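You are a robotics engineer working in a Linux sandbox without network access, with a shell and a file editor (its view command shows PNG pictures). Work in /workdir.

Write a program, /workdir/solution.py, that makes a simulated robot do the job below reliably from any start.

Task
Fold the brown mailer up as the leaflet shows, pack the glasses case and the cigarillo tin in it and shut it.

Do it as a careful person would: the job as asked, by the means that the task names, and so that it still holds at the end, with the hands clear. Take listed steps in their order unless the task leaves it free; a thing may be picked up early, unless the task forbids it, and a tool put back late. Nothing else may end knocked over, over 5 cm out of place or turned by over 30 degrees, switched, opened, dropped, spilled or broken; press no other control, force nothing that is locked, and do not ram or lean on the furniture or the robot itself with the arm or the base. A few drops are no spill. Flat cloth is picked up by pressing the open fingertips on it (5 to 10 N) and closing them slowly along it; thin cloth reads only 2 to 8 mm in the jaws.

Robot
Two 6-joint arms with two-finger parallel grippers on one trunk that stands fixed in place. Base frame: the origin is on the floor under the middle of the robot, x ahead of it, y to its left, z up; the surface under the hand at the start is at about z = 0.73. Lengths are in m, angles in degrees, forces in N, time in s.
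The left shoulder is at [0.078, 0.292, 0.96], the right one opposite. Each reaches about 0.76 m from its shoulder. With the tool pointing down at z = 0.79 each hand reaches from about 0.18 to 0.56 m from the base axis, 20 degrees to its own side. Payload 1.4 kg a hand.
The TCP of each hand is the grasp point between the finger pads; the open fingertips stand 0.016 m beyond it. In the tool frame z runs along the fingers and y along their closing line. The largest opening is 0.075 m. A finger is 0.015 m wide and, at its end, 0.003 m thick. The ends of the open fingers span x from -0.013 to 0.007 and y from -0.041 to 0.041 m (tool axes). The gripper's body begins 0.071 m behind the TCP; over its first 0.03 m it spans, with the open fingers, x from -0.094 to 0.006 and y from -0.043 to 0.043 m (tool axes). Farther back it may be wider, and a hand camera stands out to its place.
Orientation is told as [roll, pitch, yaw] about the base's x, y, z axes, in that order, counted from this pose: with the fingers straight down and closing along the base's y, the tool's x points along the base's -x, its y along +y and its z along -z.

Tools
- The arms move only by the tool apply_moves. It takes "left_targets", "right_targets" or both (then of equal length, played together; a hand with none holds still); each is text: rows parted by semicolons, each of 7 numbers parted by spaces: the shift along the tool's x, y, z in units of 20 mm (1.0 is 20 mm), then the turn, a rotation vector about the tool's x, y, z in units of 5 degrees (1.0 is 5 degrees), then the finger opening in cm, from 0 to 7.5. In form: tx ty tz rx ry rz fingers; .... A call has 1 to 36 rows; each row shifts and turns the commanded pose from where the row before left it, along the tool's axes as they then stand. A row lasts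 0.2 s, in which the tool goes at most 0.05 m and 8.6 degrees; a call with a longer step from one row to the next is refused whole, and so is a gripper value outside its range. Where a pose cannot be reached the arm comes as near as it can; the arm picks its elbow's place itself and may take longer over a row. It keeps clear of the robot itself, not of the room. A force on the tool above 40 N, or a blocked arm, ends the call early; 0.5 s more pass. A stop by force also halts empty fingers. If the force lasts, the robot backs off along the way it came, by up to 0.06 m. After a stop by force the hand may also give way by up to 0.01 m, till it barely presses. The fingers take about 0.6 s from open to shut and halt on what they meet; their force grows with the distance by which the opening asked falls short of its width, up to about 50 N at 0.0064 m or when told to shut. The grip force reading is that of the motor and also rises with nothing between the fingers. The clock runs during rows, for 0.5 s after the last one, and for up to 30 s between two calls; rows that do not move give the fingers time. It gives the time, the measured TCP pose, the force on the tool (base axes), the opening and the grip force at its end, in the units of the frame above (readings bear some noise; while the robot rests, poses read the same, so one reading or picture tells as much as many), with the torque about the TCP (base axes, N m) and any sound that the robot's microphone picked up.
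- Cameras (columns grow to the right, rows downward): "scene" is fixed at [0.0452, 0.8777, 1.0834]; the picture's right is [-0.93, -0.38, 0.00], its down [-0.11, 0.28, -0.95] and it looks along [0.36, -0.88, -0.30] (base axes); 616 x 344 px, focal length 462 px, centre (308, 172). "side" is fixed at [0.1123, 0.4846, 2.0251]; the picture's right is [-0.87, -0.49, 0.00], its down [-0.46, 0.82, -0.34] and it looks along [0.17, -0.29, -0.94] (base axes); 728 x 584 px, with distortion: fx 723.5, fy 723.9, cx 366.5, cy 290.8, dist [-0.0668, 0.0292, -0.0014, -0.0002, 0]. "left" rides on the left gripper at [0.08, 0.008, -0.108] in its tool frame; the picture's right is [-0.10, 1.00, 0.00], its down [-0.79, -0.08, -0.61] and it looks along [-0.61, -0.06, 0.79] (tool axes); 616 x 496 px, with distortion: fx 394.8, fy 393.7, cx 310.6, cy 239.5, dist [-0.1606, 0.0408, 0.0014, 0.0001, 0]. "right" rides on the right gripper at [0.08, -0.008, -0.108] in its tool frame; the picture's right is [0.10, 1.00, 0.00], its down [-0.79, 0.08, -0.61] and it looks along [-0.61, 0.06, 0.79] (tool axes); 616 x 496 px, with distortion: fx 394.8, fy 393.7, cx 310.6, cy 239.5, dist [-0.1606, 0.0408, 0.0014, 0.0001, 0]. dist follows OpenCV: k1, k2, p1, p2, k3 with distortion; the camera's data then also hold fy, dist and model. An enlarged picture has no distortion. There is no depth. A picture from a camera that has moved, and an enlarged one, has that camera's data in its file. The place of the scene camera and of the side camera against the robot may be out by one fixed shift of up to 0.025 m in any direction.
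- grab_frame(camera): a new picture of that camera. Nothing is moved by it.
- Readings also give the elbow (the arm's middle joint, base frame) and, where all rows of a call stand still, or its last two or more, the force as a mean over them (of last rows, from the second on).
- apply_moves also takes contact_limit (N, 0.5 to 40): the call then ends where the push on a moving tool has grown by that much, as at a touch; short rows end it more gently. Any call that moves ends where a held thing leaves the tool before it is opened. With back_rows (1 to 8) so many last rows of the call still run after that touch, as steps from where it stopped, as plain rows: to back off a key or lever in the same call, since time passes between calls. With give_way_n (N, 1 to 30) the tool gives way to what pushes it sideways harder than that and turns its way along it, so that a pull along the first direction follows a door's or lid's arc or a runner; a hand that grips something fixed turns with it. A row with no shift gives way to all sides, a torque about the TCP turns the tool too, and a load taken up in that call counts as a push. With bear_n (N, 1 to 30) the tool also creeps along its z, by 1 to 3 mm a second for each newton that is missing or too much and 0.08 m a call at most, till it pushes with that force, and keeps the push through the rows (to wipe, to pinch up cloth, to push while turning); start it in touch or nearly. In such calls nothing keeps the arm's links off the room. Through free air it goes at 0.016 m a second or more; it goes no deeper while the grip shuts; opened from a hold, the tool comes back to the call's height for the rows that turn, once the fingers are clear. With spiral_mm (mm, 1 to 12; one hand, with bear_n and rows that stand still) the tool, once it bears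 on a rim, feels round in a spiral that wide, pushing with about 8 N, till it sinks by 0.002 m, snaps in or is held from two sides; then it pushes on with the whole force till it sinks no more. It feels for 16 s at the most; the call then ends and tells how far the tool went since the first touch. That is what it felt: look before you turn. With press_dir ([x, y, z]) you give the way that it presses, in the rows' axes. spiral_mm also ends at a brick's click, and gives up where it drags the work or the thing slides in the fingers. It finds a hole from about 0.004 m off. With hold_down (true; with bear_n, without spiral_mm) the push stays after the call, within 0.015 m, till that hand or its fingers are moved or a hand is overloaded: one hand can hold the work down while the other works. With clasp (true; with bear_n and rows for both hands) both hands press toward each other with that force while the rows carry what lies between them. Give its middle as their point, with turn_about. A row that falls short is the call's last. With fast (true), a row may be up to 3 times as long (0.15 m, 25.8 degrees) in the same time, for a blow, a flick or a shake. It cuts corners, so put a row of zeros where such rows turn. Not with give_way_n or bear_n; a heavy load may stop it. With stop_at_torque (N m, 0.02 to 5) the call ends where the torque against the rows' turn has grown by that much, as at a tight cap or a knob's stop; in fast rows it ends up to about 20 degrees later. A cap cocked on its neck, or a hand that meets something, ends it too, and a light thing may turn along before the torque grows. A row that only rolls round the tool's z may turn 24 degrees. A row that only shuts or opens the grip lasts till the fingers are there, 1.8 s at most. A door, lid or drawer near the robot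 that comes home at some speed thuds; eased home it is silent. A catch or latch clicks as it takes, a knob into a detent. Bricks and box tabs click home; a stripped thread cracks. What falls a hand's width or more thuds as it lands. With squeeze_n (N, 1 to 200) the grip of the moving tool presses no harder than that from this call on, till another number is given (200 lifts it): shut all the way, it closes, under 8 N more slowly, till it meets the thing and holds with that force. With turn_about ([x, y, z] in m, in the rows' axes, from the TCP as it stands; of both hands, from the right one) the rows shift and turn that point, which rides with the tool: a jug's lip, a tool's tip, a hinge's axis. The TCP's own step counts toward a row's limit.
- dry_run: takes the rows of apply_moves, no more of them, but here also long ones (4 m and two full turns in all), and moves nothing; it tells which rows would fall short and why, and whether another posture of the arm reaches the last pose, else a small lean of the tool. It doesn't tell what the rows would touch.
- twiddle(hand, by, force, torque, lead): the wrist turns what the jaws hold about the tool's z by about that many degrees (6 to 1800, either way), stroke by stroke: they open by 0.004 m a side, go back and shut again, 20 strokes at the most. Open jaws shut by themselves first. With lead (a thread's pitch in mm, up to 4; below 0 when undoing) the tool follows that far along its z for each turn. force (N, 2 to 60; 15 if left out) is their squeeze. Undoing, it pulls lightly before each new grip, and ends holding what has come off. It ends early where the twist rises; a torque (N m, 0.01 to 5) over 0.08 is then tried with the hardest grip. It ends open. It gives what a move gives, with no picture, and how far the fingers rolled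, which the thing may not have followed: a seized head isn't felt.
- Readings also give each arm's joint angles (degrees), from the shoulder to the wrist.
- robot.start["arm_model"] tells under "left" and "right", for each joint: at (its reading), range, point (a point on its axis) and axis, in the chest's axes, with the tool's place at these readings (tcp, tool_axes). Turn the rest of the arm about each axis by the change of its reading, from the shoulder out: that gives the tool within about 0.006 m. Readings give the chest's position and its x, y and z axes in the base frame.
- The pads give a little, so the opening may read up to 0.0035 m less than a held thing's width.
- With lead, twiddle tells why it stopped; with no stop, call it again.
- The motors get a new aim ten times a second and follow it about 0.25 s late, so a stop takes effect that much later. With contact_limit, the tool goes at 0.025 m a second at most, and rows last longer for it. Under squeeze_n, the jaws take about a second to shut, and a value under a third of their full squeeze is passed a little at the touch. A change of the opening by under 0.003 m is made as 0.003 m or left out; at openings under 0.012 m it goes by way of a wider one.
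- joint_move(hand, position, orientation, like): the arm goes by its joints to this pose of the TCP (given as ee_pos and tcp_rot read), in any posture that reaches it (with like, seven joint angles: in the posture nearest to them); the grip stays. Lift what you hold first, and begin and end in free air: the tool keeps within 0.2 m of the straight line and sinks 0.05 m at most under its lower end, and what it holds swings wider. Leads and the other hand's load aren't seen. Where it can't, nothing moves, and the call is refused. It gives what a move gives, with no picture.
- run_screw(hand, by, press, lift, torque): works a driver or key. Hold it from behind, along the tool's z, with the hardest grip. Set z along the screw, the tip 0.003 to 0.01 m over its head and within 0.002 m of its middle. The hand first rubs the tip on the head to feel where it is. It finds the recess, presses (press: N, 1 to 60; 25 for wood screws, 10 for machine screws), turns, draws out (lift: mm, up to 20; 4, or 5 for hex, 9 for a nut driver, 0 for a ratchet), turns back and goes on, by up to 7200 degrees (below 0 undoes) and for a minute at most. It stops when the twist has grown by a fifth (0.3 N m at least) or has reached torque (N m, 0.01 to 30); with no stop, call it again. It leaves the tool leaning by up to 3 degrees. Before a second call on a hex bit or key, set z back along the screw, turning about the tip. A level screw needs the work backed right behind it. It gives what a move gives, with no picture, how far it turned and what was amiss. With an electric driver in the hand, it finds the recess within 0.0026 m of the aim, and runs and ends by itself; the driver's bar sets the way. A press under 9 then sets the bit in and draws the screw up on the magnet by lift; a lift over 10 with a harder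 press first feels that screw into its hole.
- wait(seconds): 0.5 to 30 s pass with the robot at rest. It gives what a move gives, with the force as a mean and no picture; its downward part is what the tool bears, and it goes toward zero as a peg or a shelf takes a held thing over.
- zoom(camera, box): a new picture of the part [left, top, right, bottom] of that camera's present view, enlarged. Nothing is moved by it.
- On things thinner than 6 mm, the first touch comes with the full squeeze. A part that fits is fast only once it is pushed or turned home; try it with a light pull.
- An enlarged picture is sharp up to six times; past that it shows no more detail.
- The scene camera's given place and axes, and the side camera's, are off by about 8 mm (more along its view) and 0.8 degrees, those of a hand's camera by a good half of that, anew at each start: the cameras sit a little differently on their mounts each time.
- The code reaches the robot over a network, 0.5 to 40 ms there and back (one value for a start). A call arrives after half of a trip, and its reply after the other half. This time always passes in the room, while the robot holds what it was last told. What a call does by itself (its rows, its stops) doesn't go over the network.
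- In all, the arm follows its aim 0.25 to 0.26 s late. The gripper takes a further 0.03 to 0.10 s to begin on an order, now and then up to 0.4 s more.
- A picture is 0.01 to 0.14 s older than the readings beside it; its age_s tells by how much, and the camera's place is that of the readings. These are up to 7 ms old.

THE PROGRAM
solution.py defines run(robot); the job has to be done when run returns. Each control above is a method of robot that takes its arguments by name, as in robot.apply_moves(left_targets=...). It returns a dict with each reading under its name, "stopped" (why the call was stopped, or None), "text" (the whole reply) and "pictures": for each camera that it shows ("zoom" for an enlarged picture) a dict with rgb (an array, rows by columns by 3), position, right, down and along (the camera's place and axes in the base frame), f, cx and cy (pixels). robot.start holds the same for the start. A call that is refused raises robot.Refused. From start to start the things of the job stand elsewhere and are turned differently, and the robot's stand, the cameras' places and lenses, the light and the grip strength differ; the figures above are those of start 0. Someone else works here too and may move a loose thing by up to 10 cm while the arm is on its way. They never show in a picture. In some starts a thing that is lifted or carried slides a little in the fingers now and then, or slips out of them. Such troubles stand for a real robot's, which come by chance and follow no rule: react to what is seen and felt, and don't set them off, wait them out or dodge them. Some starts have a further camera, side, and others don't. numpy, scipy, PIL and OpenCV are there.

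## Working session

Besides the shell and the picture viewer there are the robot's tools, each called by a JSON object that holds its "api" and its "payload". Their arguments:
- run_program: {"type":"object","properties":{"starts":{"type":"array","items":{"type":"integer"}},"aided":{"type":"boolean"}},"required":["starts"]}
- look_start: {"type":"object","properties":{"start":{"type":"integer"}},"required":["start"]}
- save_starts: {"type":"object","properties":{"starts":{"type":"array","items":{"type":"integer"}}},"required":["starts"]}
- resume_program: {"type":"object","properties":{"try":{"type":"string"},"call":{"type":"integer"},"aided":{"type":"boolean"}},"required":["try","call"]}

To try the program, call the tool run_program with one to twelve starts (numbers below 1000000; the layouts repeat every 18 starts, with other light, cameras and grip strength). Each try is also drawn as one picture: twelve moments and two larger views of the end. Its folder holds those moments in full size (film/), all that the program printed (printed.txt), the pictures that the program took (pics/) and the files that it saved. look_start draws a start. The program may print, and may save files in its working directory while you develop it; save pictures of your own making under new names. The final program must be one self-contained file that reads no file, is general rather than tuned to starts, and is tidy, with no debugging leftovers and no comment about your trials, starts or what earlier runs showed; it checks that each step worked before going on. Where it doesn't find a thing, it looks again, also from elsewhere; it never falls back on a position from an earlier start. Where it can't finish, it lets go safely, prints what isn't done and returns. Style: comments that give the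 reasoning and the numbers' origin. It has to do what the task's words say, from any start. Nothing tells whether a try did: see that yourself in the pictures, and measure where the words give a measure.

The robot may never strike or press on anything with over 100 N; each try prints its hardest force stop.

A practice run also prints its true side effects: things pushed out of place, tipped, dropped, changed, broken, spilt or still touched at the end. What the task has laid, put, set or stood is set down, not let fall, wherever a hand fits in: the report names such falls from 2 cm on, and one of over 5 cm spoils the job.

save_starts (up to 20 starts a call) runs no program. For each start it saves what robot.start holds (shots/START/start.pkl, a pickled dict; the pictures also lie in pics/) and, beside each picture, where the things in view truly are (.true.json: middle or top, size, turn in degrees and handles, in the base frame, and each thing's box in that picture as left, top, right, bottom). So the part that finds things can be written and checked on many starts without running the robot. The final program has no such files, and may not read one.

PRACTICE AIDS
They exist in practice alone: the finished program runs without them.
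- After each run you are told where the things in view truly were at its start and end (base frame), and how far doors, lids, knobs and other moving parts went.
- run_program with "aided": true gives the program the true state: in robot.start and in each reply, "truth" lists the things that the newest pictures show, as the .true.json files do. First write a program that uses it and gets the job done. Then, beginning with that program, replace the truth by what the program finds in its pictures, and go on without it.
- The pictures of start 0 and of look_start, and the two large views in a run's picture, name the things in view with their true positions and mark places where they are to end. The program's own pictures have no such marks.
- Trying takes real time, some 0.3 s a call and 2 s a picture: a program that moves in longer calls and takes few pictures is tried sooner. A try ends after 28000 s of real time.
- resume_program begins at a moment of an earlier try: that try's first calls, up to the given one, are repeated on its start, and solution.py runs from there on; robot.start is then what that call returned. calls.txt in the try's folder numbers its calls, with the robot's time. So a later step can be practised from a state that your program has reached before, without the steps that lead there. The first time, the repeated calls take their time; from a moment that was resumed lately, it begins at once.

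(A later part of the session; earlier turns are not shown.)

```bash
cd /workdir/dev; cat base.py vis.py body.py
```

```text
import re
from collections import namedtuple
from itertools import product

import numpy as np
import cv2
from scipy.spatial.distance import cdist
from scipy.spatial.transform import Rotation as Rot

R0 = np.diag([-1.0, 1.0, -1.0])
UP = np.array([0.0, 0.0, 1.0])
HANDS = ('left', 'right')

def unit(v):
    v = np.asarray(v, float)
    return v / np.linalg.norm(v)

def turn(axis, deg):
    return Rot.from_rotvec(unit(axis) * np.radians(deg)).as_matrix()

def from_rpy(rpy):
    return Rot.from_euler('xyz', rpy, degrees=True).as_matrix() @ R0

def to_rpy(R):
    return Rot.from_matrix(R @ R0).as_euler('xyz', degrees=True)

def rotvec(R):
    return cv2.Rodrigues(np.ascontiguousarray(R))[0].ravel()

def rotmat(v):
    return cv2.Rodrigues(np.asarray(v, float))[0]

class Kin:
    def __init__(self, m, chest):
        k = [0, 1, 3, 4, 5, 6]
        self.at = np.radians(np.array(m['at'])[k])
        self.lim = np.radians(np.array(m['range'])[k])
        self.pt = np.array(m['point'])[k] + chest
        self.ax = np.array([unit(m['axis'][i]) for i in k])
        self.p0 = np.array(m['tcp']) + chest
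        u, _, vt = np.linalg.svd(np.array(m['tool_axes']).T)
        self.R0 = u @ vt
    def fk(self, q):
        R, t = np.eye(3), np.zeros(3)
        pts, axs = [], []
        for i in range(6):
            pts.append(R @ self.pt[i] + t); axs.append(R @ self.ax[i])
            Ri = rotmat(self.ax[i] * (q[i] - self.at[i]))
            t = t + R @ (self.pt[i] - Ri @ self.pt[i]); R = R @ Ri
        return R @ self.p0 + t, R @ self.R0, np.array(pts), np.array(axs)
    def jac(self, q):
        p, R, pts, axs = self.fk(q)
        return p, R, np.vstack([np.cross(axs, p - pts).T, axs.T])
    def guess(self, p):
        d = p - self.pt[0]
        return np.array([np.arctan2(d[1], d[0]) * self.ax[0, 2], 0.9, 1.5, 0.7, 1.57, 0])
    def ik(self, p, R, q0, n=40):
        q = np.array(q0, float)
        W = np.array([1, 1, 1, .2, .2, .2])
        for _ in range(n):
            pc, Rc, J = self.jac(q)
            e = np.r_[p - pc, rotvec(R @ Rc.T)] * W
            if np.linalg.norm(e) < 3e-5: break
            J = J * W[:, None]
            dq = np.linalg.solve(J.T @ J + 1e-5 * np.eye(6), J.T @ e)
            dq *= min(1, 0.4 / np.abs(dq).max())
            q = np.clip(q + dq, self.lim[:, 0], self.lim[:, 1])
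        return q, np.linalg.norm(e)


# ---- mailer model (mm, flat blank frame: u toward the lid, v to the left)
def _mirror(half):
    return half + [(u, -v) for u, v in half[::-1]]

def _blank():
    P = {}
    P['base'] = (None, None, None, [(-59, -98), (59, -98), (59, 98), (-59, 98)])
    P['front'] = ('base', (-59, 0), (0, 1), _mirror([(-116, 0.1), (-118.5, 7), (-127, 11), (-127, 95), (-59, 95)]))
    P['back'] = ('base', (59, 0), (0, -1), _mirror([(127, 95), (59, 95)]))
    P['lid'] = ('back', (127, 0), (0, -1), _mirror([(241.5, 87.5), (127, 87.5)]))
    P['flap'] = ('lid', (241.5, 0), (0, -1), _mirror([(302.5, 60), (300.5, 69.5), (296, 76), (289, 80.5), (281, 82), (241.5, 82)]))
    ear = [(62.3, 95), (62.3, 145.3), (66, 149.3), (108.7, 149.3), (122.7, 124.5), (124.5, 95)]
    for n, s in (('L', 1), ('R', -1)):
        def add(name, parent, v, pts):
            P[name + n] = (parent, (0, s * v), (s, 0), [(a, s * b) for a, b in pts])
        add('fear', 'front', 95, [(-u, v) for u, v in ear])
        add('bear', 'back', 95, ear)
        add('outer', 'base', 98.2, [(59, 98.2), (60.5, 104), (60.5, 166.3), (-60.5, 166.3), (-60.5, 104), (-59, 98.2)])
        add('top', 'outer' + n, 166.3, [(56.2, 166.3), (56, 173), (-56, 173), (-56.2, 166.3)])
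        add('inner', 'top' + n, 173, [(56, 173), (53, 238.3), (-53, 238.3), (-56, 173)])
        add('wing', 'lid', 87.5, [(129.8, 87.5), (131.2, 97), (135, 106), (141, 115), (151.4, 126), (164.8, 136.7), (178, 145.3), (213.5, 145.3), (234.6, 87.5)])
    out = {}
    for name, (parent, at, axis, pts) in P.items():
        pts = np.array(pts, float) / 1000
        if np.sum(pts[:, 0] * np.roll(pts[:, 1], -1) - pts[:, 1] * np.roll(pts[:, 0], -1)) < 0:
            pts = pts[::-1]
        out[name] = dict(parent=parent, poly=pts, at=None if at is None else np.array([*at, 0]) / 1000,
                         axis=None if axis is None else np.array([*axis, 0.0]))
    return out

PANELS = _blank()
NAMES = list(PANELS)
HALF = 0.0015
TABLE = 0.73

def inside(poly, p):
    a, b = poly, np.roll(poly, -1, 0)
    x, y = p[:, :1], p[:, 1:2]
    cross = ((a[:, 1] > y) != (b[:, 1] > y)) & (x < a[:, 0] + (y - a[:, 1]) * (b[:, 0] - a[:, 0]) / (b[:, 1] - a[:, 1] + 1e-12))
    return cross.sum(1) % 2 == 1

def _edge_points(gap=0.004):
    pts, tan, idx, cut = [], [], [], []
    for i, name in enumerate(NAMES):
        loops = [PANELS[name]['poly']]
        if name == 'base':
            for su in (1, -1):
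                for sv in (1, -1):
                    u, v = sorted([su * 0.0185, su * 0.0435]), sorted([sv * 0.089, sv * 0.094])
                    loops.append(np.array([(u[0], v[0]), (u[0], v[1]), (u[1], v[1]), (u[1], v[0])]))
        for k, loop in enumerate(loops):
            for a, b in zip(loop, np.roll(loop, -1, 0)):
                length = np.linalg.norm(b - a)
                if length < 0.0045: continue
                n = max(1, int(length / gap))
                t = (b - a) / length
                p = a + np.outer((np.arange(n) + 0.5) / n, b - a)
                beyond = p + 0.0008 * np.array([t[1], -t[0]])
                free = np.ones(n, bool)
                if k == 0:
                    for o in NAMES: free &= ~inside(PANELS[o]['poly'], beyond)
                pts += list(p); tan += [t] * n; idx += [i] * n; cut += list(free)
    z = np.zeros((len(pts), 1))
    return np.hstack([pts, z]), np.hstack([tan, z]), np.array(idx), np.array(cut)

EDGE_P, EDGE_T, EDGE_I, EDGE_CUT = _edge_points()

def fold(ang):
    """Rotation and shift of every panel from the flat blank's frame to the box frame (mid-plane at z=0)."""
    Rs, ts = {}, {}
    for name, p in PANELS.items():
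        if p['parent'] is None:
            Rs[name], ts[name] = np.eye(3), np.array([0, 0, HALF])
        else:
            H = rotmat(p['axis'] * np.radians(ang.get(name, 0.0)))
            Rp = Rs[p['parent']]
            Rs[name], ts[name] = Rp @ H, ts[p['parent']] + Rp @ (p['at'] - H @ p['at'])
    return np.array([Rs[n] for n in NAMES]), np.array([ts[n] for n in NAMES])

class View:
    def __init__(self, pic):
        self.rgb = pic['rgb']
        u, _, vt = np.linalg.svd(np.array([pic['right'], pic['down'], pic['along']], float).T)
        self.R, self.p = u @ vt, np.array(pic['position'], float)
        self.f = np.array([pic['f'], pic.get('fy', pic['f'])], float)
        self.c = np.array([pic['cx'], pic['cy']], float)
        self.dist = np.array(pic.get('dist', np.zeros(5)), float)
        self.size = np.array(self.rgb.shape[1::-1])
        im = cv2.GaussianBlur(self.rgb.astype(np.float32), (0, 0), 0.7)
        self.im = im
        self.warm = (im[..., 0] - im[..., 2]) / (im[..., 0] + im[..., 2] + 25)
    def pix(self, C):
        """Pixels of points in the camera's frame."""
        xy = C[..., :2] / np.maximum(C[..., 2:], 1e-3)
        x, y = xy[..., 0], xy[..., 1]
        r2 = np.minimum(x * x + y * y, 1.6)
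        k1, k2, p1, p2, k3 = self.dist
        g = 1 + r2 * (k1 + r2 * (k2 + r2 * k3))
        d = np.stack([x * g + 2 * p1 * x * y + p2 * (r2 + 2 * x * x), y * g + p1 * (r2 + 2 * y * y) + 2 * p2 * x * y], -1)
        return d * self.f + self.c - 0.5
    def project(self, P):
        return self.pix((np.asarray(P) - self.p) @ self.R)
    def rays(self, px):
        K = np.array([[self.f[0], 0, self.c[0] - 0.5], [0, self.f[1], self.c[1] - 0.5], [0, 0, 1]])
        xy = cv2.undistortPointsIter(np.asarray(px, float).reshape(-1, 1, 2), K, self.dist, None, None, (3, 20, 1e-6))[:, 0]
        return np.hstack([xy, np.ones((len(xy), 1))]) @ self.R.T
    def on_plane(self, px, z):
        d = self.rays(px)
        return self.p + d * ((z - self.p[2]) / d[:, 2:])
    def sample(self, img, px):
        px = px.astype(np.float32)
        return cv2.remap(img, px[..., 0], px[..., 1], cv2.INTER_LINEAR, borderMode=cv2.BORDER_REPLICATE)

FINGER = np.array([(0, 1.5, 12, 5), (-1, 3, -2, 7), (-14, 3, -2, 7), (-2, 5, -18, 8), (-16, 5, -18, 8), (-30, 4, -18, 7), (-4, 8, -36, 11),
                   (-24, 8, -36, 10), (-46, 5, -36, 9)] + [(x, 12, -58, 14) for x in (-6, -25, -44, -63, -83)]) / 1000
PALM = np.array([(x, y, -77, 14) for x in (-8, -44, -80) for y in (-32, 0, 32)] + [(-44, 0, z, 31) for z in (-100, -125, -150, -175)]
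                + [(-86, 0, -97, 18), (88, 0, -118, 26)] + [(x, 0, -116, 9) for x in (0, 18, 36, 54)]) / 1000
BEAM = np.array([[-0.2, -0.48, 0.78], [0.147, 0.48, 0.892]])

def balls(kin, q, grip):
    p, R, pts, axs = kin.fk(q)
    f = FINGER + [0, grip / 200, 0, 0]
    hand = np.vstack([f, f * [1, -1, 1, 1], PALM])
    arch = np.cross(unit(pts[3] - pts[2]), axs[2]) * 0.03
    out = axs[4] * np.sign(axs[4] @ (pts[4] - pts[3]))
    limb = [(*(pts[4] + out * 0.012), 0.035), (*(pts[4] + out * 0.034), 0.036), (*((pts[3] + pts[4]) / 2 + out * 0.035), 0.032), (*pts[3], 0.046), (*pts[2], 0.045)]
    limb += [(*(pts[3] + (pts[2] - pts[3] + arch) * t), 0.033) for t in (0.17, 0.33, 0.5, 0.67, 0.83)]
    limb += [(*(pts[2] + (pts[1] - pts[2]) * t), 0.036) for t in (0.2, 0.4)]
    return np.vstack([np.column_stack([hand[:, :3] @ R.T + p, hand[:, 3]]), limb])

def apart(a, b):
    return (cdist(a[:, :3], b[:, :3]) - a[:, 3:] - b[:, 3]).min()

def off_box(centres, radii, low, high):
    return (np.linalg.norm(np.maximum(np.maximum(low - centres, centres - high), 0), axis=-1) - radii).min()
```

```bash
cd /workdir/dev; cat est.py arm.py
```

```text
HINGES = NAMES[1:]
def _moves(hinge, name):
    while name is not None and name != hinge:
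        name = PANELS[name]['parent']
    return name == hinge
CARRIES = np.array([[_moves(h, n) for n in NAMES] for h in HINGES])
BOUNDS = [np.array([[*f(PANELS[n]['poly'], 0), z] for n in NAMES]) for f, z in ((np.min, -HALF), (np.max, HALF))]
APEX = np.array([0.006, 0.039, 0.0135])
LAG_GAIN = np.array([0.3, 0.1, 0.08, 0.17, 0.2, 0.2])
FLEX = 0.05

def gravity_torque(kin, q):
    p, R, pts, axs = kin.fk(q)
    hand = p + R @ [-0.044, 0, -0.13]
    loads = [(1.0, hand, 6), (0.6, pts[3], 3), (0.6, (pts[2] + pts[3]) / 2, 3), (1.0, (pts[1] + pts[2]) / 2, 2)]
    tau = np.zeros(6)
    for m, c, n in loads:
        d = c - pts[:n]
        tau[:n] += 9.8 * m * (d[:, 0] * axs[:n, 1] - d[:, 1] * axs[:n, 0])
    return tau

def dead_band(kin, q):
    return np.radians([0.4, 0.15 + 0.13 * abs(gravity_torque(kin, q)[1]), 0.75, 0.7, 0.65, 0.6])

def bend(kin, q, lag):
    d = 1.3 * dead_band(kin, q)
    return FLEX * lag + (LAG_GAIN - FLEX) * np.clip(lag, -d, d)

def tip_pixel(view, guess):
    x, y = np.round(guess).astype(int)
    win = cv2.resize(view.im[y - 40:y + 50, x - 45:x + 45].mean(-1), None, fx=4, fy=4, interpolation=cv2.INTER_CUBIC)
    dark, light = np.percentile(win[240:], 10), np.percentile(win[:160], 25)
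    if light < dark * 1.5 + 8: return None
    n, lab, st, _ = cv2.connectedComponentsWithStats((win < (dark + light) / 2).astype(np.uint8))
    k = [i for i in range(1, n) if st[i, 1] + st[i, 3] == 360 and st[i, 4] > 3000]
    if len(k) != 1 or st[k[0], 1] < 8: return None
    rows, cols = np.nonzero(lab == k[0])
    top = rows < rows.min() + 24
    if not 300 < top.sum() < 1400: return None
    return np.array([cols[top].mean() + 0.5, rows[top].mean() + 0.5]) / 4 - 0.5 + [x - 45, y - 40]

class World:
    def __init__(self, kin):
        self.kin = kin
        self.at, x, s = {}, [], []
        def add(name, mean, sd):
            self.at[name] = slice(len(x), len(x) + len(sd)); x.extend(mean); s.extend(sd)
        for h in HANDS:
            add(h, np.radians([0] * 6 + [0, 0.1, 1, 1]), np.radians([1, 1.3, 1.5, 1.7, 1.7, 2, 0.1, 0.2, 0.7, 0.7]))
            add(h + ' cam', [0] * 3, np.radians([0.5] * 3))
        for c in ('scene', 'side'):
            add(c, [0] * 6, [0.015] * 3 + [0.015] * 3)
        add('box', [0] * 3, [0.1, 0.1, 0.5])
        add('fold', [0] * len(HINGES), [1e-3] * len(HINGES))
        add('play', [0] * 6, [1] * 6)
        self.x, self.P = np.array(x, float), np.diag(np.array(s) ** 2)
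        self.mount = {h: np.zeros(3) for h in HANDS}
        self.local = {h: np.zeros(6) for h in HANDS}
    def basis(self, h, q):
        tau = gravity_torque(self.kin[h], q) - [0, 8, 4.5, 0, 0, 0]
        return np.hstack([np.eye(6), np.diag(tau)[:, 1:5]])
    def offset(self, h, q):
        return self.basis(h, q) @ self.x[self.at[h]] + self.local[h]
    def frame(self, x=None):
        bx, by, a = (self.x if x is None else x)[self.at['box']]
        return rotmat(UP * a), np.array([bx, by, TABLE])
    def angles(self, x=None):
        return dict(zip(HINGES, np.degrees((self.x if x is None else x)[self.at['fold']])))
    def panels(self, x=None, folds={}):
        Rb, c = self.frame(x)
        Rs, ts = fold({**self.angles(x), **folds})
        return Rb @ Rs, ts @ Rb.T + c
    def off_card(self, b, folds={}, only=None):
        Rs, ts = self.panels(None, folds)
        k = [NAMES.index(n) for n in only or NAMES]
        local = np.einsum('kji,nkj->nki', Rs[k], b[:, None, :3] - ts[k])
        return min(off_box(local, b[:, 3:], BOUNDS[0][k], BOUNDS[1][k]), 1 if only else (b[:, 2] - b[:, 3]).min() - TABLE)
    def set_fold(self, name, deg, sd):
        i = self.at['fold'].start + HINGES.index(name)
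        self.x[i] = np.radians(deg)
        self.loosen(i, np.radians(sd), keep=False)
    def loosen(self, i, sd, keep=True):
        if not keep:
            self.P[i, :] = 0; self.P[:, i] = 0
        self.P[i, i] += sd ** 2
    def camera(self, shot, x):
        """Camera pose, and its twist (shift of its place, turn) per state variable."""
        A = np.zeros((6, len(x)))
        name = shot['name']
        if name in HANDS:
            Bq = self.basis(name, shot['q'])
            q = shot['q'] + shot['bend'] + Bq @ x[self.at[name]] + x[self.at['play']]
            p, R, pts, axs = self.kin[name].fk(q)
            D = rotmat(x[self.at[name + ' cam']])
            tip = APEX * [1, 0, 1]
            pc = p + R @ (tip + D @ (shot['p'] + self.mount[name] - tip))
            J = np.vstack([np.cross(axs, pc - pts).T, axs.T])
            A[:, self.at[name]] = J @ Bq
            A[:, self.at['play']] = J
            A[:, self.at[name + ' cam']] = np.vstack([np.cross(R.T, pc - p - R @ tip).T, R])
            return R @ D @ shot['R'], pc, A
        d = x[self.at[name]]
        A[:, self.at[name]] = np.eye(6)
        return rotmat(d[3:]) @ shot['R'], shot['p'] + d[:3], A
    def edges(self, shot, x, sel):
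        """Pixels, outward normals and Jacobian along the normals of the model's edge points."""
        v = shot['view']
        Rc, pc, A = self.camera(shot, x)
        Rs, ts = self.panels(x)
        i = EDGE_I[sel]
        face = np.sign(np.sum(Rs[:, :, 2] * (pc - ts), 1))
        P = np.einsum('nij,nj->ni', Rs[i], EDGE_P[sel] + np.outer(face[i] * HALF, UP)) + ts[i]
        T = np.einsum('nij,nj->ni', Rs[i], EDGE_T[sel])
        N = np.cross(T, Rs[i][:, :, 2])
        C = (P - pc) @ Rc
        a = v.pix(C)
        G = np.stack([(v.pix(C + 1e-5 * Rc[k]) - a) / 1e-5 for k in range(3)], -1)
        t = np.einsum('nij,nj->ni', G, T)
        n = np.stack([t[:, 1], -t[:, 0]], 1) / (np.linalg.norm(t, axis=1)[:, None] + 1e-9)
        g = np.einsum('ni,nij->nj', n, G)
        flip = np.where(np.sum(g * N, 1) < 0, -1, 1)[:, None]
        n, g = n * flip, g * flip
        J = -np.hstack([g, np.cross(P - pc, g)]) @ A
        c = self.frame(x)[1]
        J[:, self.at['box']] = np.column_stack([g[:, :2], np.cross(P - c, g)[:, 2]])
        M = np.cross(P, g)
        for k, hname in enumerate(HINGES):
            ax = Rs[k + 1] @ PANELS[hname]['axis']; piv = Rs[k + 1] @ PANELS[hname]['at'] + ts[k + 1]
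            J[:, self.at['fold'].start + k] = CARRIES[k][i] * (M @ ax - g @ np.cross(ax, piv))
        ok = (C[:, 2] > 0.03) & (np.abs(C[:, :2]).max(1) < C[:, 2]) & (a > 5).all(1) & (a < v.size - 5).all(1)
        return a, n, J, ok, P
    def fit(self, shot, x0, ranges):
        v = shot['view']
        sel = np.nonzero(EDGE_CUT)[0]
        x = x0.copy()
        Pi = np.linalg.inv(self.P)
        for reach in ranges:
            a, n, J, ok, _ = self.edges(shot, x, sel)
            s = np.arange(-reach - 2, reach + 2.1)
            px = a[:, None] + s[None, :, None] * n[:, None]
            k = v.sample(v.warm, px)
            g = (k[:, :-4] + 1.5 * k[:, 1:-3] - 1.5 * k[:, 3:-1] - k[:, 4:]) / 2.5
            g[v.sample(shot['mask'], px)[:, 2:-2] > 0] = 0
            j = np.clip((g * np.exp(-0.5 * (s[2:-2] / reach) ** 2)).argmax(1), 1, g.shape[1] - 2)
            i = np.arange(len(j))
            d = s[2:-2][j] + np.clip(0.5 * (g[i, j - 1] - g[i, j + 1]) / np.minimum(g[i, j - 1] - 2 * g[i, j] + g[i, j + 1], -1e-6), -1, 1)
            ok &= g[i, j] > 0.04
            dx = np.zeros(len(x)); sc = max(0.7, reach / 4)
            for _ in range(4):
                r = d - J @ dx
                w = ok / (1 + (r / sc) ** 2) ** 2 / sc ** 2 / 8
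                H = J.T @ (J * w[:, None]) + Pi
                dx = np.linalg.solve(H, J.T @ (w * d) - Pi @ (x - self.x))
            x += dx
        good = ok & (np.abs(d - J @ dx) < 1.5)
        return dict(x=x, H=H, good=int(good.sum()), seen=int(ok.sum()), cost=(x - self.x) @ Pi @ (x - self.x))
    def update(self, shot, tries=6, seed=0):
        v = shot['view']
        m = ((v.im.mean(-1) < 75) & (v.warm < 0.12)).astype(np.uint8)
        shot['mask'] = cv2.dilate(cv2.morphologyEx(m, cv2.MORPH_OPEN, np.ones((9, 9), np.uint8)), np.ones((9, 9), np.uint8)).astype(np.float32)
        pl = self.at['play']
        self.x[pl] = 0
        for i, sd in zip(range(pl.start, pl.stop), np.radians([0.15, 0.2, 0.2, 0.3, 0.35, 0.35])):
            self.loosen(i, sd, keep=False)
        rng = np.random.default_rng(seed)
        L = np.linalg.cholesky(self.P + 1e-14 * np.eye(len(self.x)))
        best = None
        for k in range(tries):
            f = self.fit(shot, self.x + (k > 0) * L @ rng.normal(size=len(self.x)), (40, 30, 20, 12, 8, 5, 4, 3)[(k == 0) * 2:])
            if best is None or f['good'] - f['cost'] > best['good'] - best['cost']: best = f
        if best['good'] > 50:
            self.x, self.P = best['x'], np.linalg.inv(best['H'])
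            self.P = (self.P + self.P.T) / 2
            if shot['name'] in HANDS: self.local[shot['name']] = self.x[pl].copy()
        return best

STIFF = np.array([80, 80, 80, 10, 10, 10.0])
TIP = np.array([0, 0, 0.016])
HEEL = np.array([0.006, 0, -0.071])
SIDE = {'left': 1, 'right': -1}
OTHER = {'left': 'right', 'right': 'left'}
U, V = np.array([1.0, 0, 0]), np.array([0, 1.0, 0])
FREE = np.zeros(6)
Way = namedtuple('Way', 'p R grip force', defaults=[FREE])

Sweep = namedtuple('Sweep', 'spare true ordered')

def gap(a, b):
    if a.true is None or b.true is None: return 1.0
    return min(apart(a.true, b.true) - 0.008, apart(a.ordered, b.ordered) - 0.012)

class Halt(Exception):
    pass

class Stopped(Halt):
    pass

def between(a, b, t):
    return Way(a.p + (b.p - a.p) * t, a.R @ rotmat(rotvec(a.R.T @ b.R) * t), b.grip, a.force + (b.force - a.force) * t)

def steps(a, b, step, deg):
    return int(np.ceil(max(np.linalg.norm(b.p - a.p) / step, np.degrees(np.linalg.norm(rotvec(a.R.T @ b.R))) / deg, np.linalg.norm(b.force - a.force) / 3, 0.5)))

def fill(first, ways, step, deg):
    out = []
    for a, b in zip([first] + ways, ways):
        n = steps(a, b, step, deg)
        out += [between(a, b, (i + 1) / n) for i in range(n)]
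    return out

class Arm:
    def __init__(self, name, start, world):
        self.name, self.world, self.kin = name, world, world.kin[name]
        self.sync(start)
        self.play = np.zeros(6)
    def sync(self, r):
        h = self.name
        self.cmd = Way(np.array(r[h + '_ee_pos']), from_rpy(r[h + '_tcp_rot']), float(np.clip(r[h + '_opening'] * 100, 0, 7.5)))
        self.read(r)
        self.q_aim = self.q_true()
        self.aim = Way(*self.true(), self.cmd.grip)
    def read(self, r):
        h = self.name
        self.p_read, self.R_read = np.array(r[h + '_ee_pos']), from_rpy(r[h + '_tcp_rot'])
        q = np.radians(np.array(r[h + '_joint angles'])[[0, 1, 3, 4, 5, 6]])
        self.q = self.kin.ik(self.p_read, self.R_read, q, 3)[0]
        self.lag = self.q - self.kin.ik(self.cmd.p, self.cmd.R, self.q, 8)[0]
        self.force, self.opening = np.array(r[h + '_ft_force']), r[h + '_opening']
    def q_true(self):
        return self.q + bend(self.kin, self.q, self.lag) + self.world.offset(self.name, self.q)
    def true(self):
        return self.kin.fk(self.q_true())[:2]
    def body(self):
        return Sweep(1, *[balls(self.kin, q, self.aim.grip) for q in (self.q_aim, self.order(self.q_aim, self.aim.force))])
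    def command(self, way):
        """The pose to command so that the hand truly comes to this way point."""
        q, err = self.kin.ik(way.p, way.R, self.q_aim)
        if err > 0.004: raise Halt('the %s arm cannot reach %s' % (self.name, np.round(way.p * 1000)))
        d = dead_band(self.kin, q)
        self.play = np.clip(self.play + 4 * (q - self.q_aim), -d, d)
        self.aim, self.q_aim = way, q
        return self.target()
    def order(self, q, force, play=0):
        lead = play + self.kin.jac(q)[2].T @ force / STIFF
        return q - self.world.offset(self.name, q - self.world.offset(self.name, q)) + lead + bend(self.kin, q, lead)
    def target(self):
        q = self.order(self.q_aim, self.aim.force, self.play)
        p, R = self.kin.fk(np.clip(q, self.kin.lim[:, 0] + 0.01, self.kin.lim[:, 1] - 0.01))[:2]
        return Way(p, R, self.aim.grip)
    def row(self, way):
        a, self.cmd = self.cmd, way
        return ' '.join('%.5f' % x for x in [*(a.R.T @ (way.p - a.p) / 0.02), *(np.degrees(rotvec(a.R.T @ way.R)) / 5), way.grip])

class Rig:
    sounds = ''
    def __init__(self, robot):
        self.robot = robot
        s = self.last = robot.start
        chest = np.array(s['chest position'])
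        self.world = World({h: Kin(s['arm_model'][h], chest) for h in HANDS})
        self.arm = {h: Arm(h, s, self.world) for h in HANDS}
    def B(self, *uvz):
        Rb, c = self.world.frame()
        return c + Rb @ np.ravel(uvz) / 1000
    def inB(self, p):
        Rb, c = self.world.frame()
        return (p - c) @ Rb * 1000
    def way(self, at, R, grip, force=(0, 0, 0), pad=0, tip=None):
        """The fingertips' lowest corner at a place of the box frame; pad = +-1 names one finger's pad."""
        Rb = self.world.frame()[0]
        if tip is None: tip = TIP + [np.clip(-0.04 * R[2, 0], -0.005, 0.004), pad * grip / 200, 0]
        return Way(self.B(at) - Rb @ R @ tip, Rb @ R, grip, np.r_[Rb @ force, Rb @ np.cross(R @ tip, force)])
    def send(self, cmds, carrying=False, **kw):
        todo = [{h: c[min(i, len(c) - 1)] for h, c in cmds.items()} for i in range(max(map(len, cmds.values())))]
        while todo:
            seq, at = [], {h: self.arm[h].cmd for h in HANDS}
            for nxt in todo:
                m = max(steps(at[h], nxt[h], 0.049, 8.5) for h in nxt)
                seq += [{h: between(at[h], nxt[h], (k + 1) / m) for h in nxt} for k in range(m)]
                at = nxt
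            idle = {h: self.arm[h].cmd for h in HANDS if h not in seq[0]}
            self.take(self.robot.apply_moves(**{h + '_targets': ';'.join(self.arm[h].row(s[h]) for s in seq[:36]) for h in seq[0]}, **kw))
            todo, why = seq[36:], self.last['stopped'] or ''.join(l for l in self.last['text'].split('\n') if 'out of reach' in l)
            if 'left the tool' in why and not carrying:
                # Card that slides between the jaws passes for a lost load; the stop has reset both commands.
                for a in self.arm.values(): a.cmd = Way(a.p_read, a.R_read, a.cmd.grip)
                todo = [{**idle, **s} for s in seq[int(re.search(r'row (\d+)', why).group(1)) - 1:]]
            elif why:
                for a in self.arm.values(): a.sync(self.last)
                raise Stopped(why)
    def take(self, r):
        self.last = r
        self.sounds += r['text']
        for a in self.arm.values(): a.read(r)
    def move(self, ways, step=0.025, deg=7, rest=0, **kw):
        cmds = {}
        for h, w in ways.items():
            a = self.arm[h]
            out = [a.command(x) for x in fill(a.aim, w, step, deg)]
            cmds[h] = out + out[-1:] * rest
        self.send(cmds, **kw)
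    def settle(self, h, tol=0.0015, tries=4):
        """Nudge the joints that rest short of their aim."""
        a = self.arm[h]
        for _ in range(tries):
            p, R = a.true()
            if np.linalg.norm(p - a.aim.p) < tol and np.linalg.norm(rotvec(R.T @ a.aim.R)) < 0.03: return
            e = a.q_aim - a.q_true()
            J = a.kin.jac(a.q_aim)[2]
            big = (np.linalg.norm(J[:3] * e, axis=0) > tol * 0.4) | (np.abs(e) > 0.015)
            d = dead_band(a.kin, a.q_aim)
            now = -a.lag - e / (1 + LAG_GAIN)
            push = np.where(np.sign(e) == np.sign(-a.lag), np.maximum(np.abs(a.lag), 0.8 * d), 0.8 * d) * np.sign(e)
            a.play = np.where(big, np.clip(push, -2 * d, 2 * d), now)
            self.send({h: [a.target()]})
    def sweep(self, h, ways, card=False, q=None, load=None, only=None):
        """Where the arm would be along these way points, and its least spare room (m) to the joints' ends, the robot's beam and the card."""
        a = self.arm[h]
        kin = a.kin
        q = kin.guess(ways[0].p) if q is None else q
        least, bodies = 1.0, []
        for w in ways:
            q, err = kin.ik(w.p, w.R, q)
            if err > 0.001: return Sweep(-1 - err, None, None)
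            both = q, a.order(q, w.force)
            bodies.append([balls(kin, x, w.grip) for x in both])
            for x, b in zip(both, bodies[-1]):
                ends = np.minimum(np.degrees(x - kin.lim[:, 0]) - [0, 0, 20, 2, 2, 1], np.degrees(kin.lim[:, 1] - x) - [0, 0, 6, 2, 2, 1])
                least = min(least, ends.min() * 0.002, off_box(b[:, :3], b[:, 3], *BEAM) - 0.008)
            b = bodies[-1][0]
            if only: least = min(least, self.world.off_card(b, only=only) + 0.008)
            if load is not None: least = min(least, self.world.off_card(np.column_stack([w.p + load[:, :3] @ w.R.T, load[:, 3]]), only=NAMES))
            least = min(least, self.world.off_card(b) if card else (b[2 * len(FINGER):, 2] - b[2 * len(FINGER):, 3]).min() - TABLE + 0.005)
        return Sweep(least, *[np.vstack(b) for b in zip(*bodies)])
    def room(self, h, ways, other=None, **kw):
        s = self.sweep(h, ways, **kw)
        return min(s.spare, gap(s, other or self.arm[OTHER[h]].body()))
    def best(self, h, options, plan, other=None, least=-0.006, **kw):
        """The first option that leaves 15 mm to spare, else the roomiest."""
        found = []
        for o in options:
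            found.append(self.room(h, plan(o), other, **kw))
            if found[-1] > 0.015: break
        if max(found) < least: raise Halt('the %s arm has no room to work (%.3f)' % (h, max(found)))
        self.note('best %.3f %s' % (max(found), options[int(np.argmax(found))]))
        return options[int(np.argmax(found))]
    def swing(self, h, a, b):
        """Way points between a and b. A wide turn goes joint by joint, since the shorter way round may cross the end of the wrist's range."""
        kin = self.arm[h].kin
        if np.linalg.norm(rotvec(a.R.T @ b.R)) < 1.5: return []
        qa, qb = [kin.ik(w.p, w.R, kin.guess(w.p))[0] for w in (a, b)]
        return [Way(*kin.fk(qa + (qb - qa) * t)[:2], b.grip) for t in (0.25, 0.5, 0.75)]
    def travel(self, h, to, load=None):
        """Through free air, by the shortest detour that keeps off the card and the other arm."""
        start = self.arm[h].aim._replace(force=FREE)
        back, aside = -self.world.frame()[0][:, 0], V * SIDE[h]
        other, grip = self.arm[OTHER[h]].body(), min(start.grip, to.grip)
        def spare(a, b):
            path = [a] + fill(a, self.swing(h, a, b) + [b], 0.02, 12)
            return self.room(h, path, other, card=True, load=load)
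        def exits(w):
            """Places near w from which the way to w is free, each with what it lacks of the room that w itself has (12 mm at most)."""
            shifts = [(0, 0, 0, 0), (5, 0, 0, 0), (10, 0, 0, 0), (0, 0, 0, 6), (0, 0, 0, 12), (5, 5, 0, 0), (10, 6, 0, 0), (0, 0, 10, 0), (4, 0, 10, 0), (10, 0, 10, 0), (16, 0, 6, 0), (8, 0, 20, 0)]
            need = min(0.012, spare(w, w) - 0.001)
            ends = [w._replace(p=w.p + np.array(k) / 100 @ [UP, back, aside, -w.R[:, 2]], grip=grip if any(k) else w.grip) for k in shifts]
            return [(e, spare(w, e) - need, min(0.012, spare(e, e) - 0.001)) for e in ends]
        length = lambda pair: np.linalg.norm(np.diff([start.p, pair[0][0].p, pair[1][0].p, to.p], axis=0), axis=1).sum()
        best = -0.012, None
        for (a, lack_a, need_a), (b, lack_b, need_b) in sorted(product(exits(start), exits(to)), key=length):
            if min(lack_a, lack_b) <= best[0]: continue
            score = min(lack_a, lack_b, spare(a, b) - max(0.003, min(need_a, need_b)))
            if score > best[0]: best = score, [a] + self.swing(h, a, b) + [b]
            if score >= 0: break
        if best[1] is None: raise Halt('no free way for the %s arm' % h)
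        self.move({h: best[1] + [to]}, step=0.04, deg=8, carrying=load is not None)
    def shoot(self, name, box=None):
        r = self.robot.grab_frame(camera=name) if box is None else self.robot.zoom(camera=name, box=box)
        return self.shot(name, r['pictures'][name if box is None else 'zoom'])
    def shot(self, name, pic):
        v = View(pic)
        if name not in HANDS:
            return dict(name=name, view=v, R=v.R, p=v.p)
        a = self.arm[name]
        return dict(name=name, view=v, R=a.R_read.T @ v.R, p=a.R_read.T @ (v.p - a.p_read), q=a.q.copy(), bend=bend(a.kin, a.q, a.lag))
    def find_tips(self, shot):
        h = shot['name']; v = shot['view']; a = self.arm[h]
        half = APEX[1] - (0.075 - a.opening) / 2
        px = [tip_pixel(v, v.pix((APEX * [1, 0, 1] + [0, s * half, 0] - shot['p']) @ shot['R'])) for s in (-1, 1)]
        if px[0] is None or px[1] is None: return None
        r = v.rays(np.array(px)) @ v.R @ shot['R'].T
        t = np.linalg.lstsq(np.stack([-r[0], r[1]], 1), [0, 2 * half, 0], rcond=None)[0]
        if np.linalg.norm(r[1] * t[1] - r[0] * t[0] - [0, 2 * half, 0]) > 0.002: return None
        return APEX * [1, 0, 1] - shot['p'] - (r[0] * t[0] + r[1] * t[1]) / 2
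```

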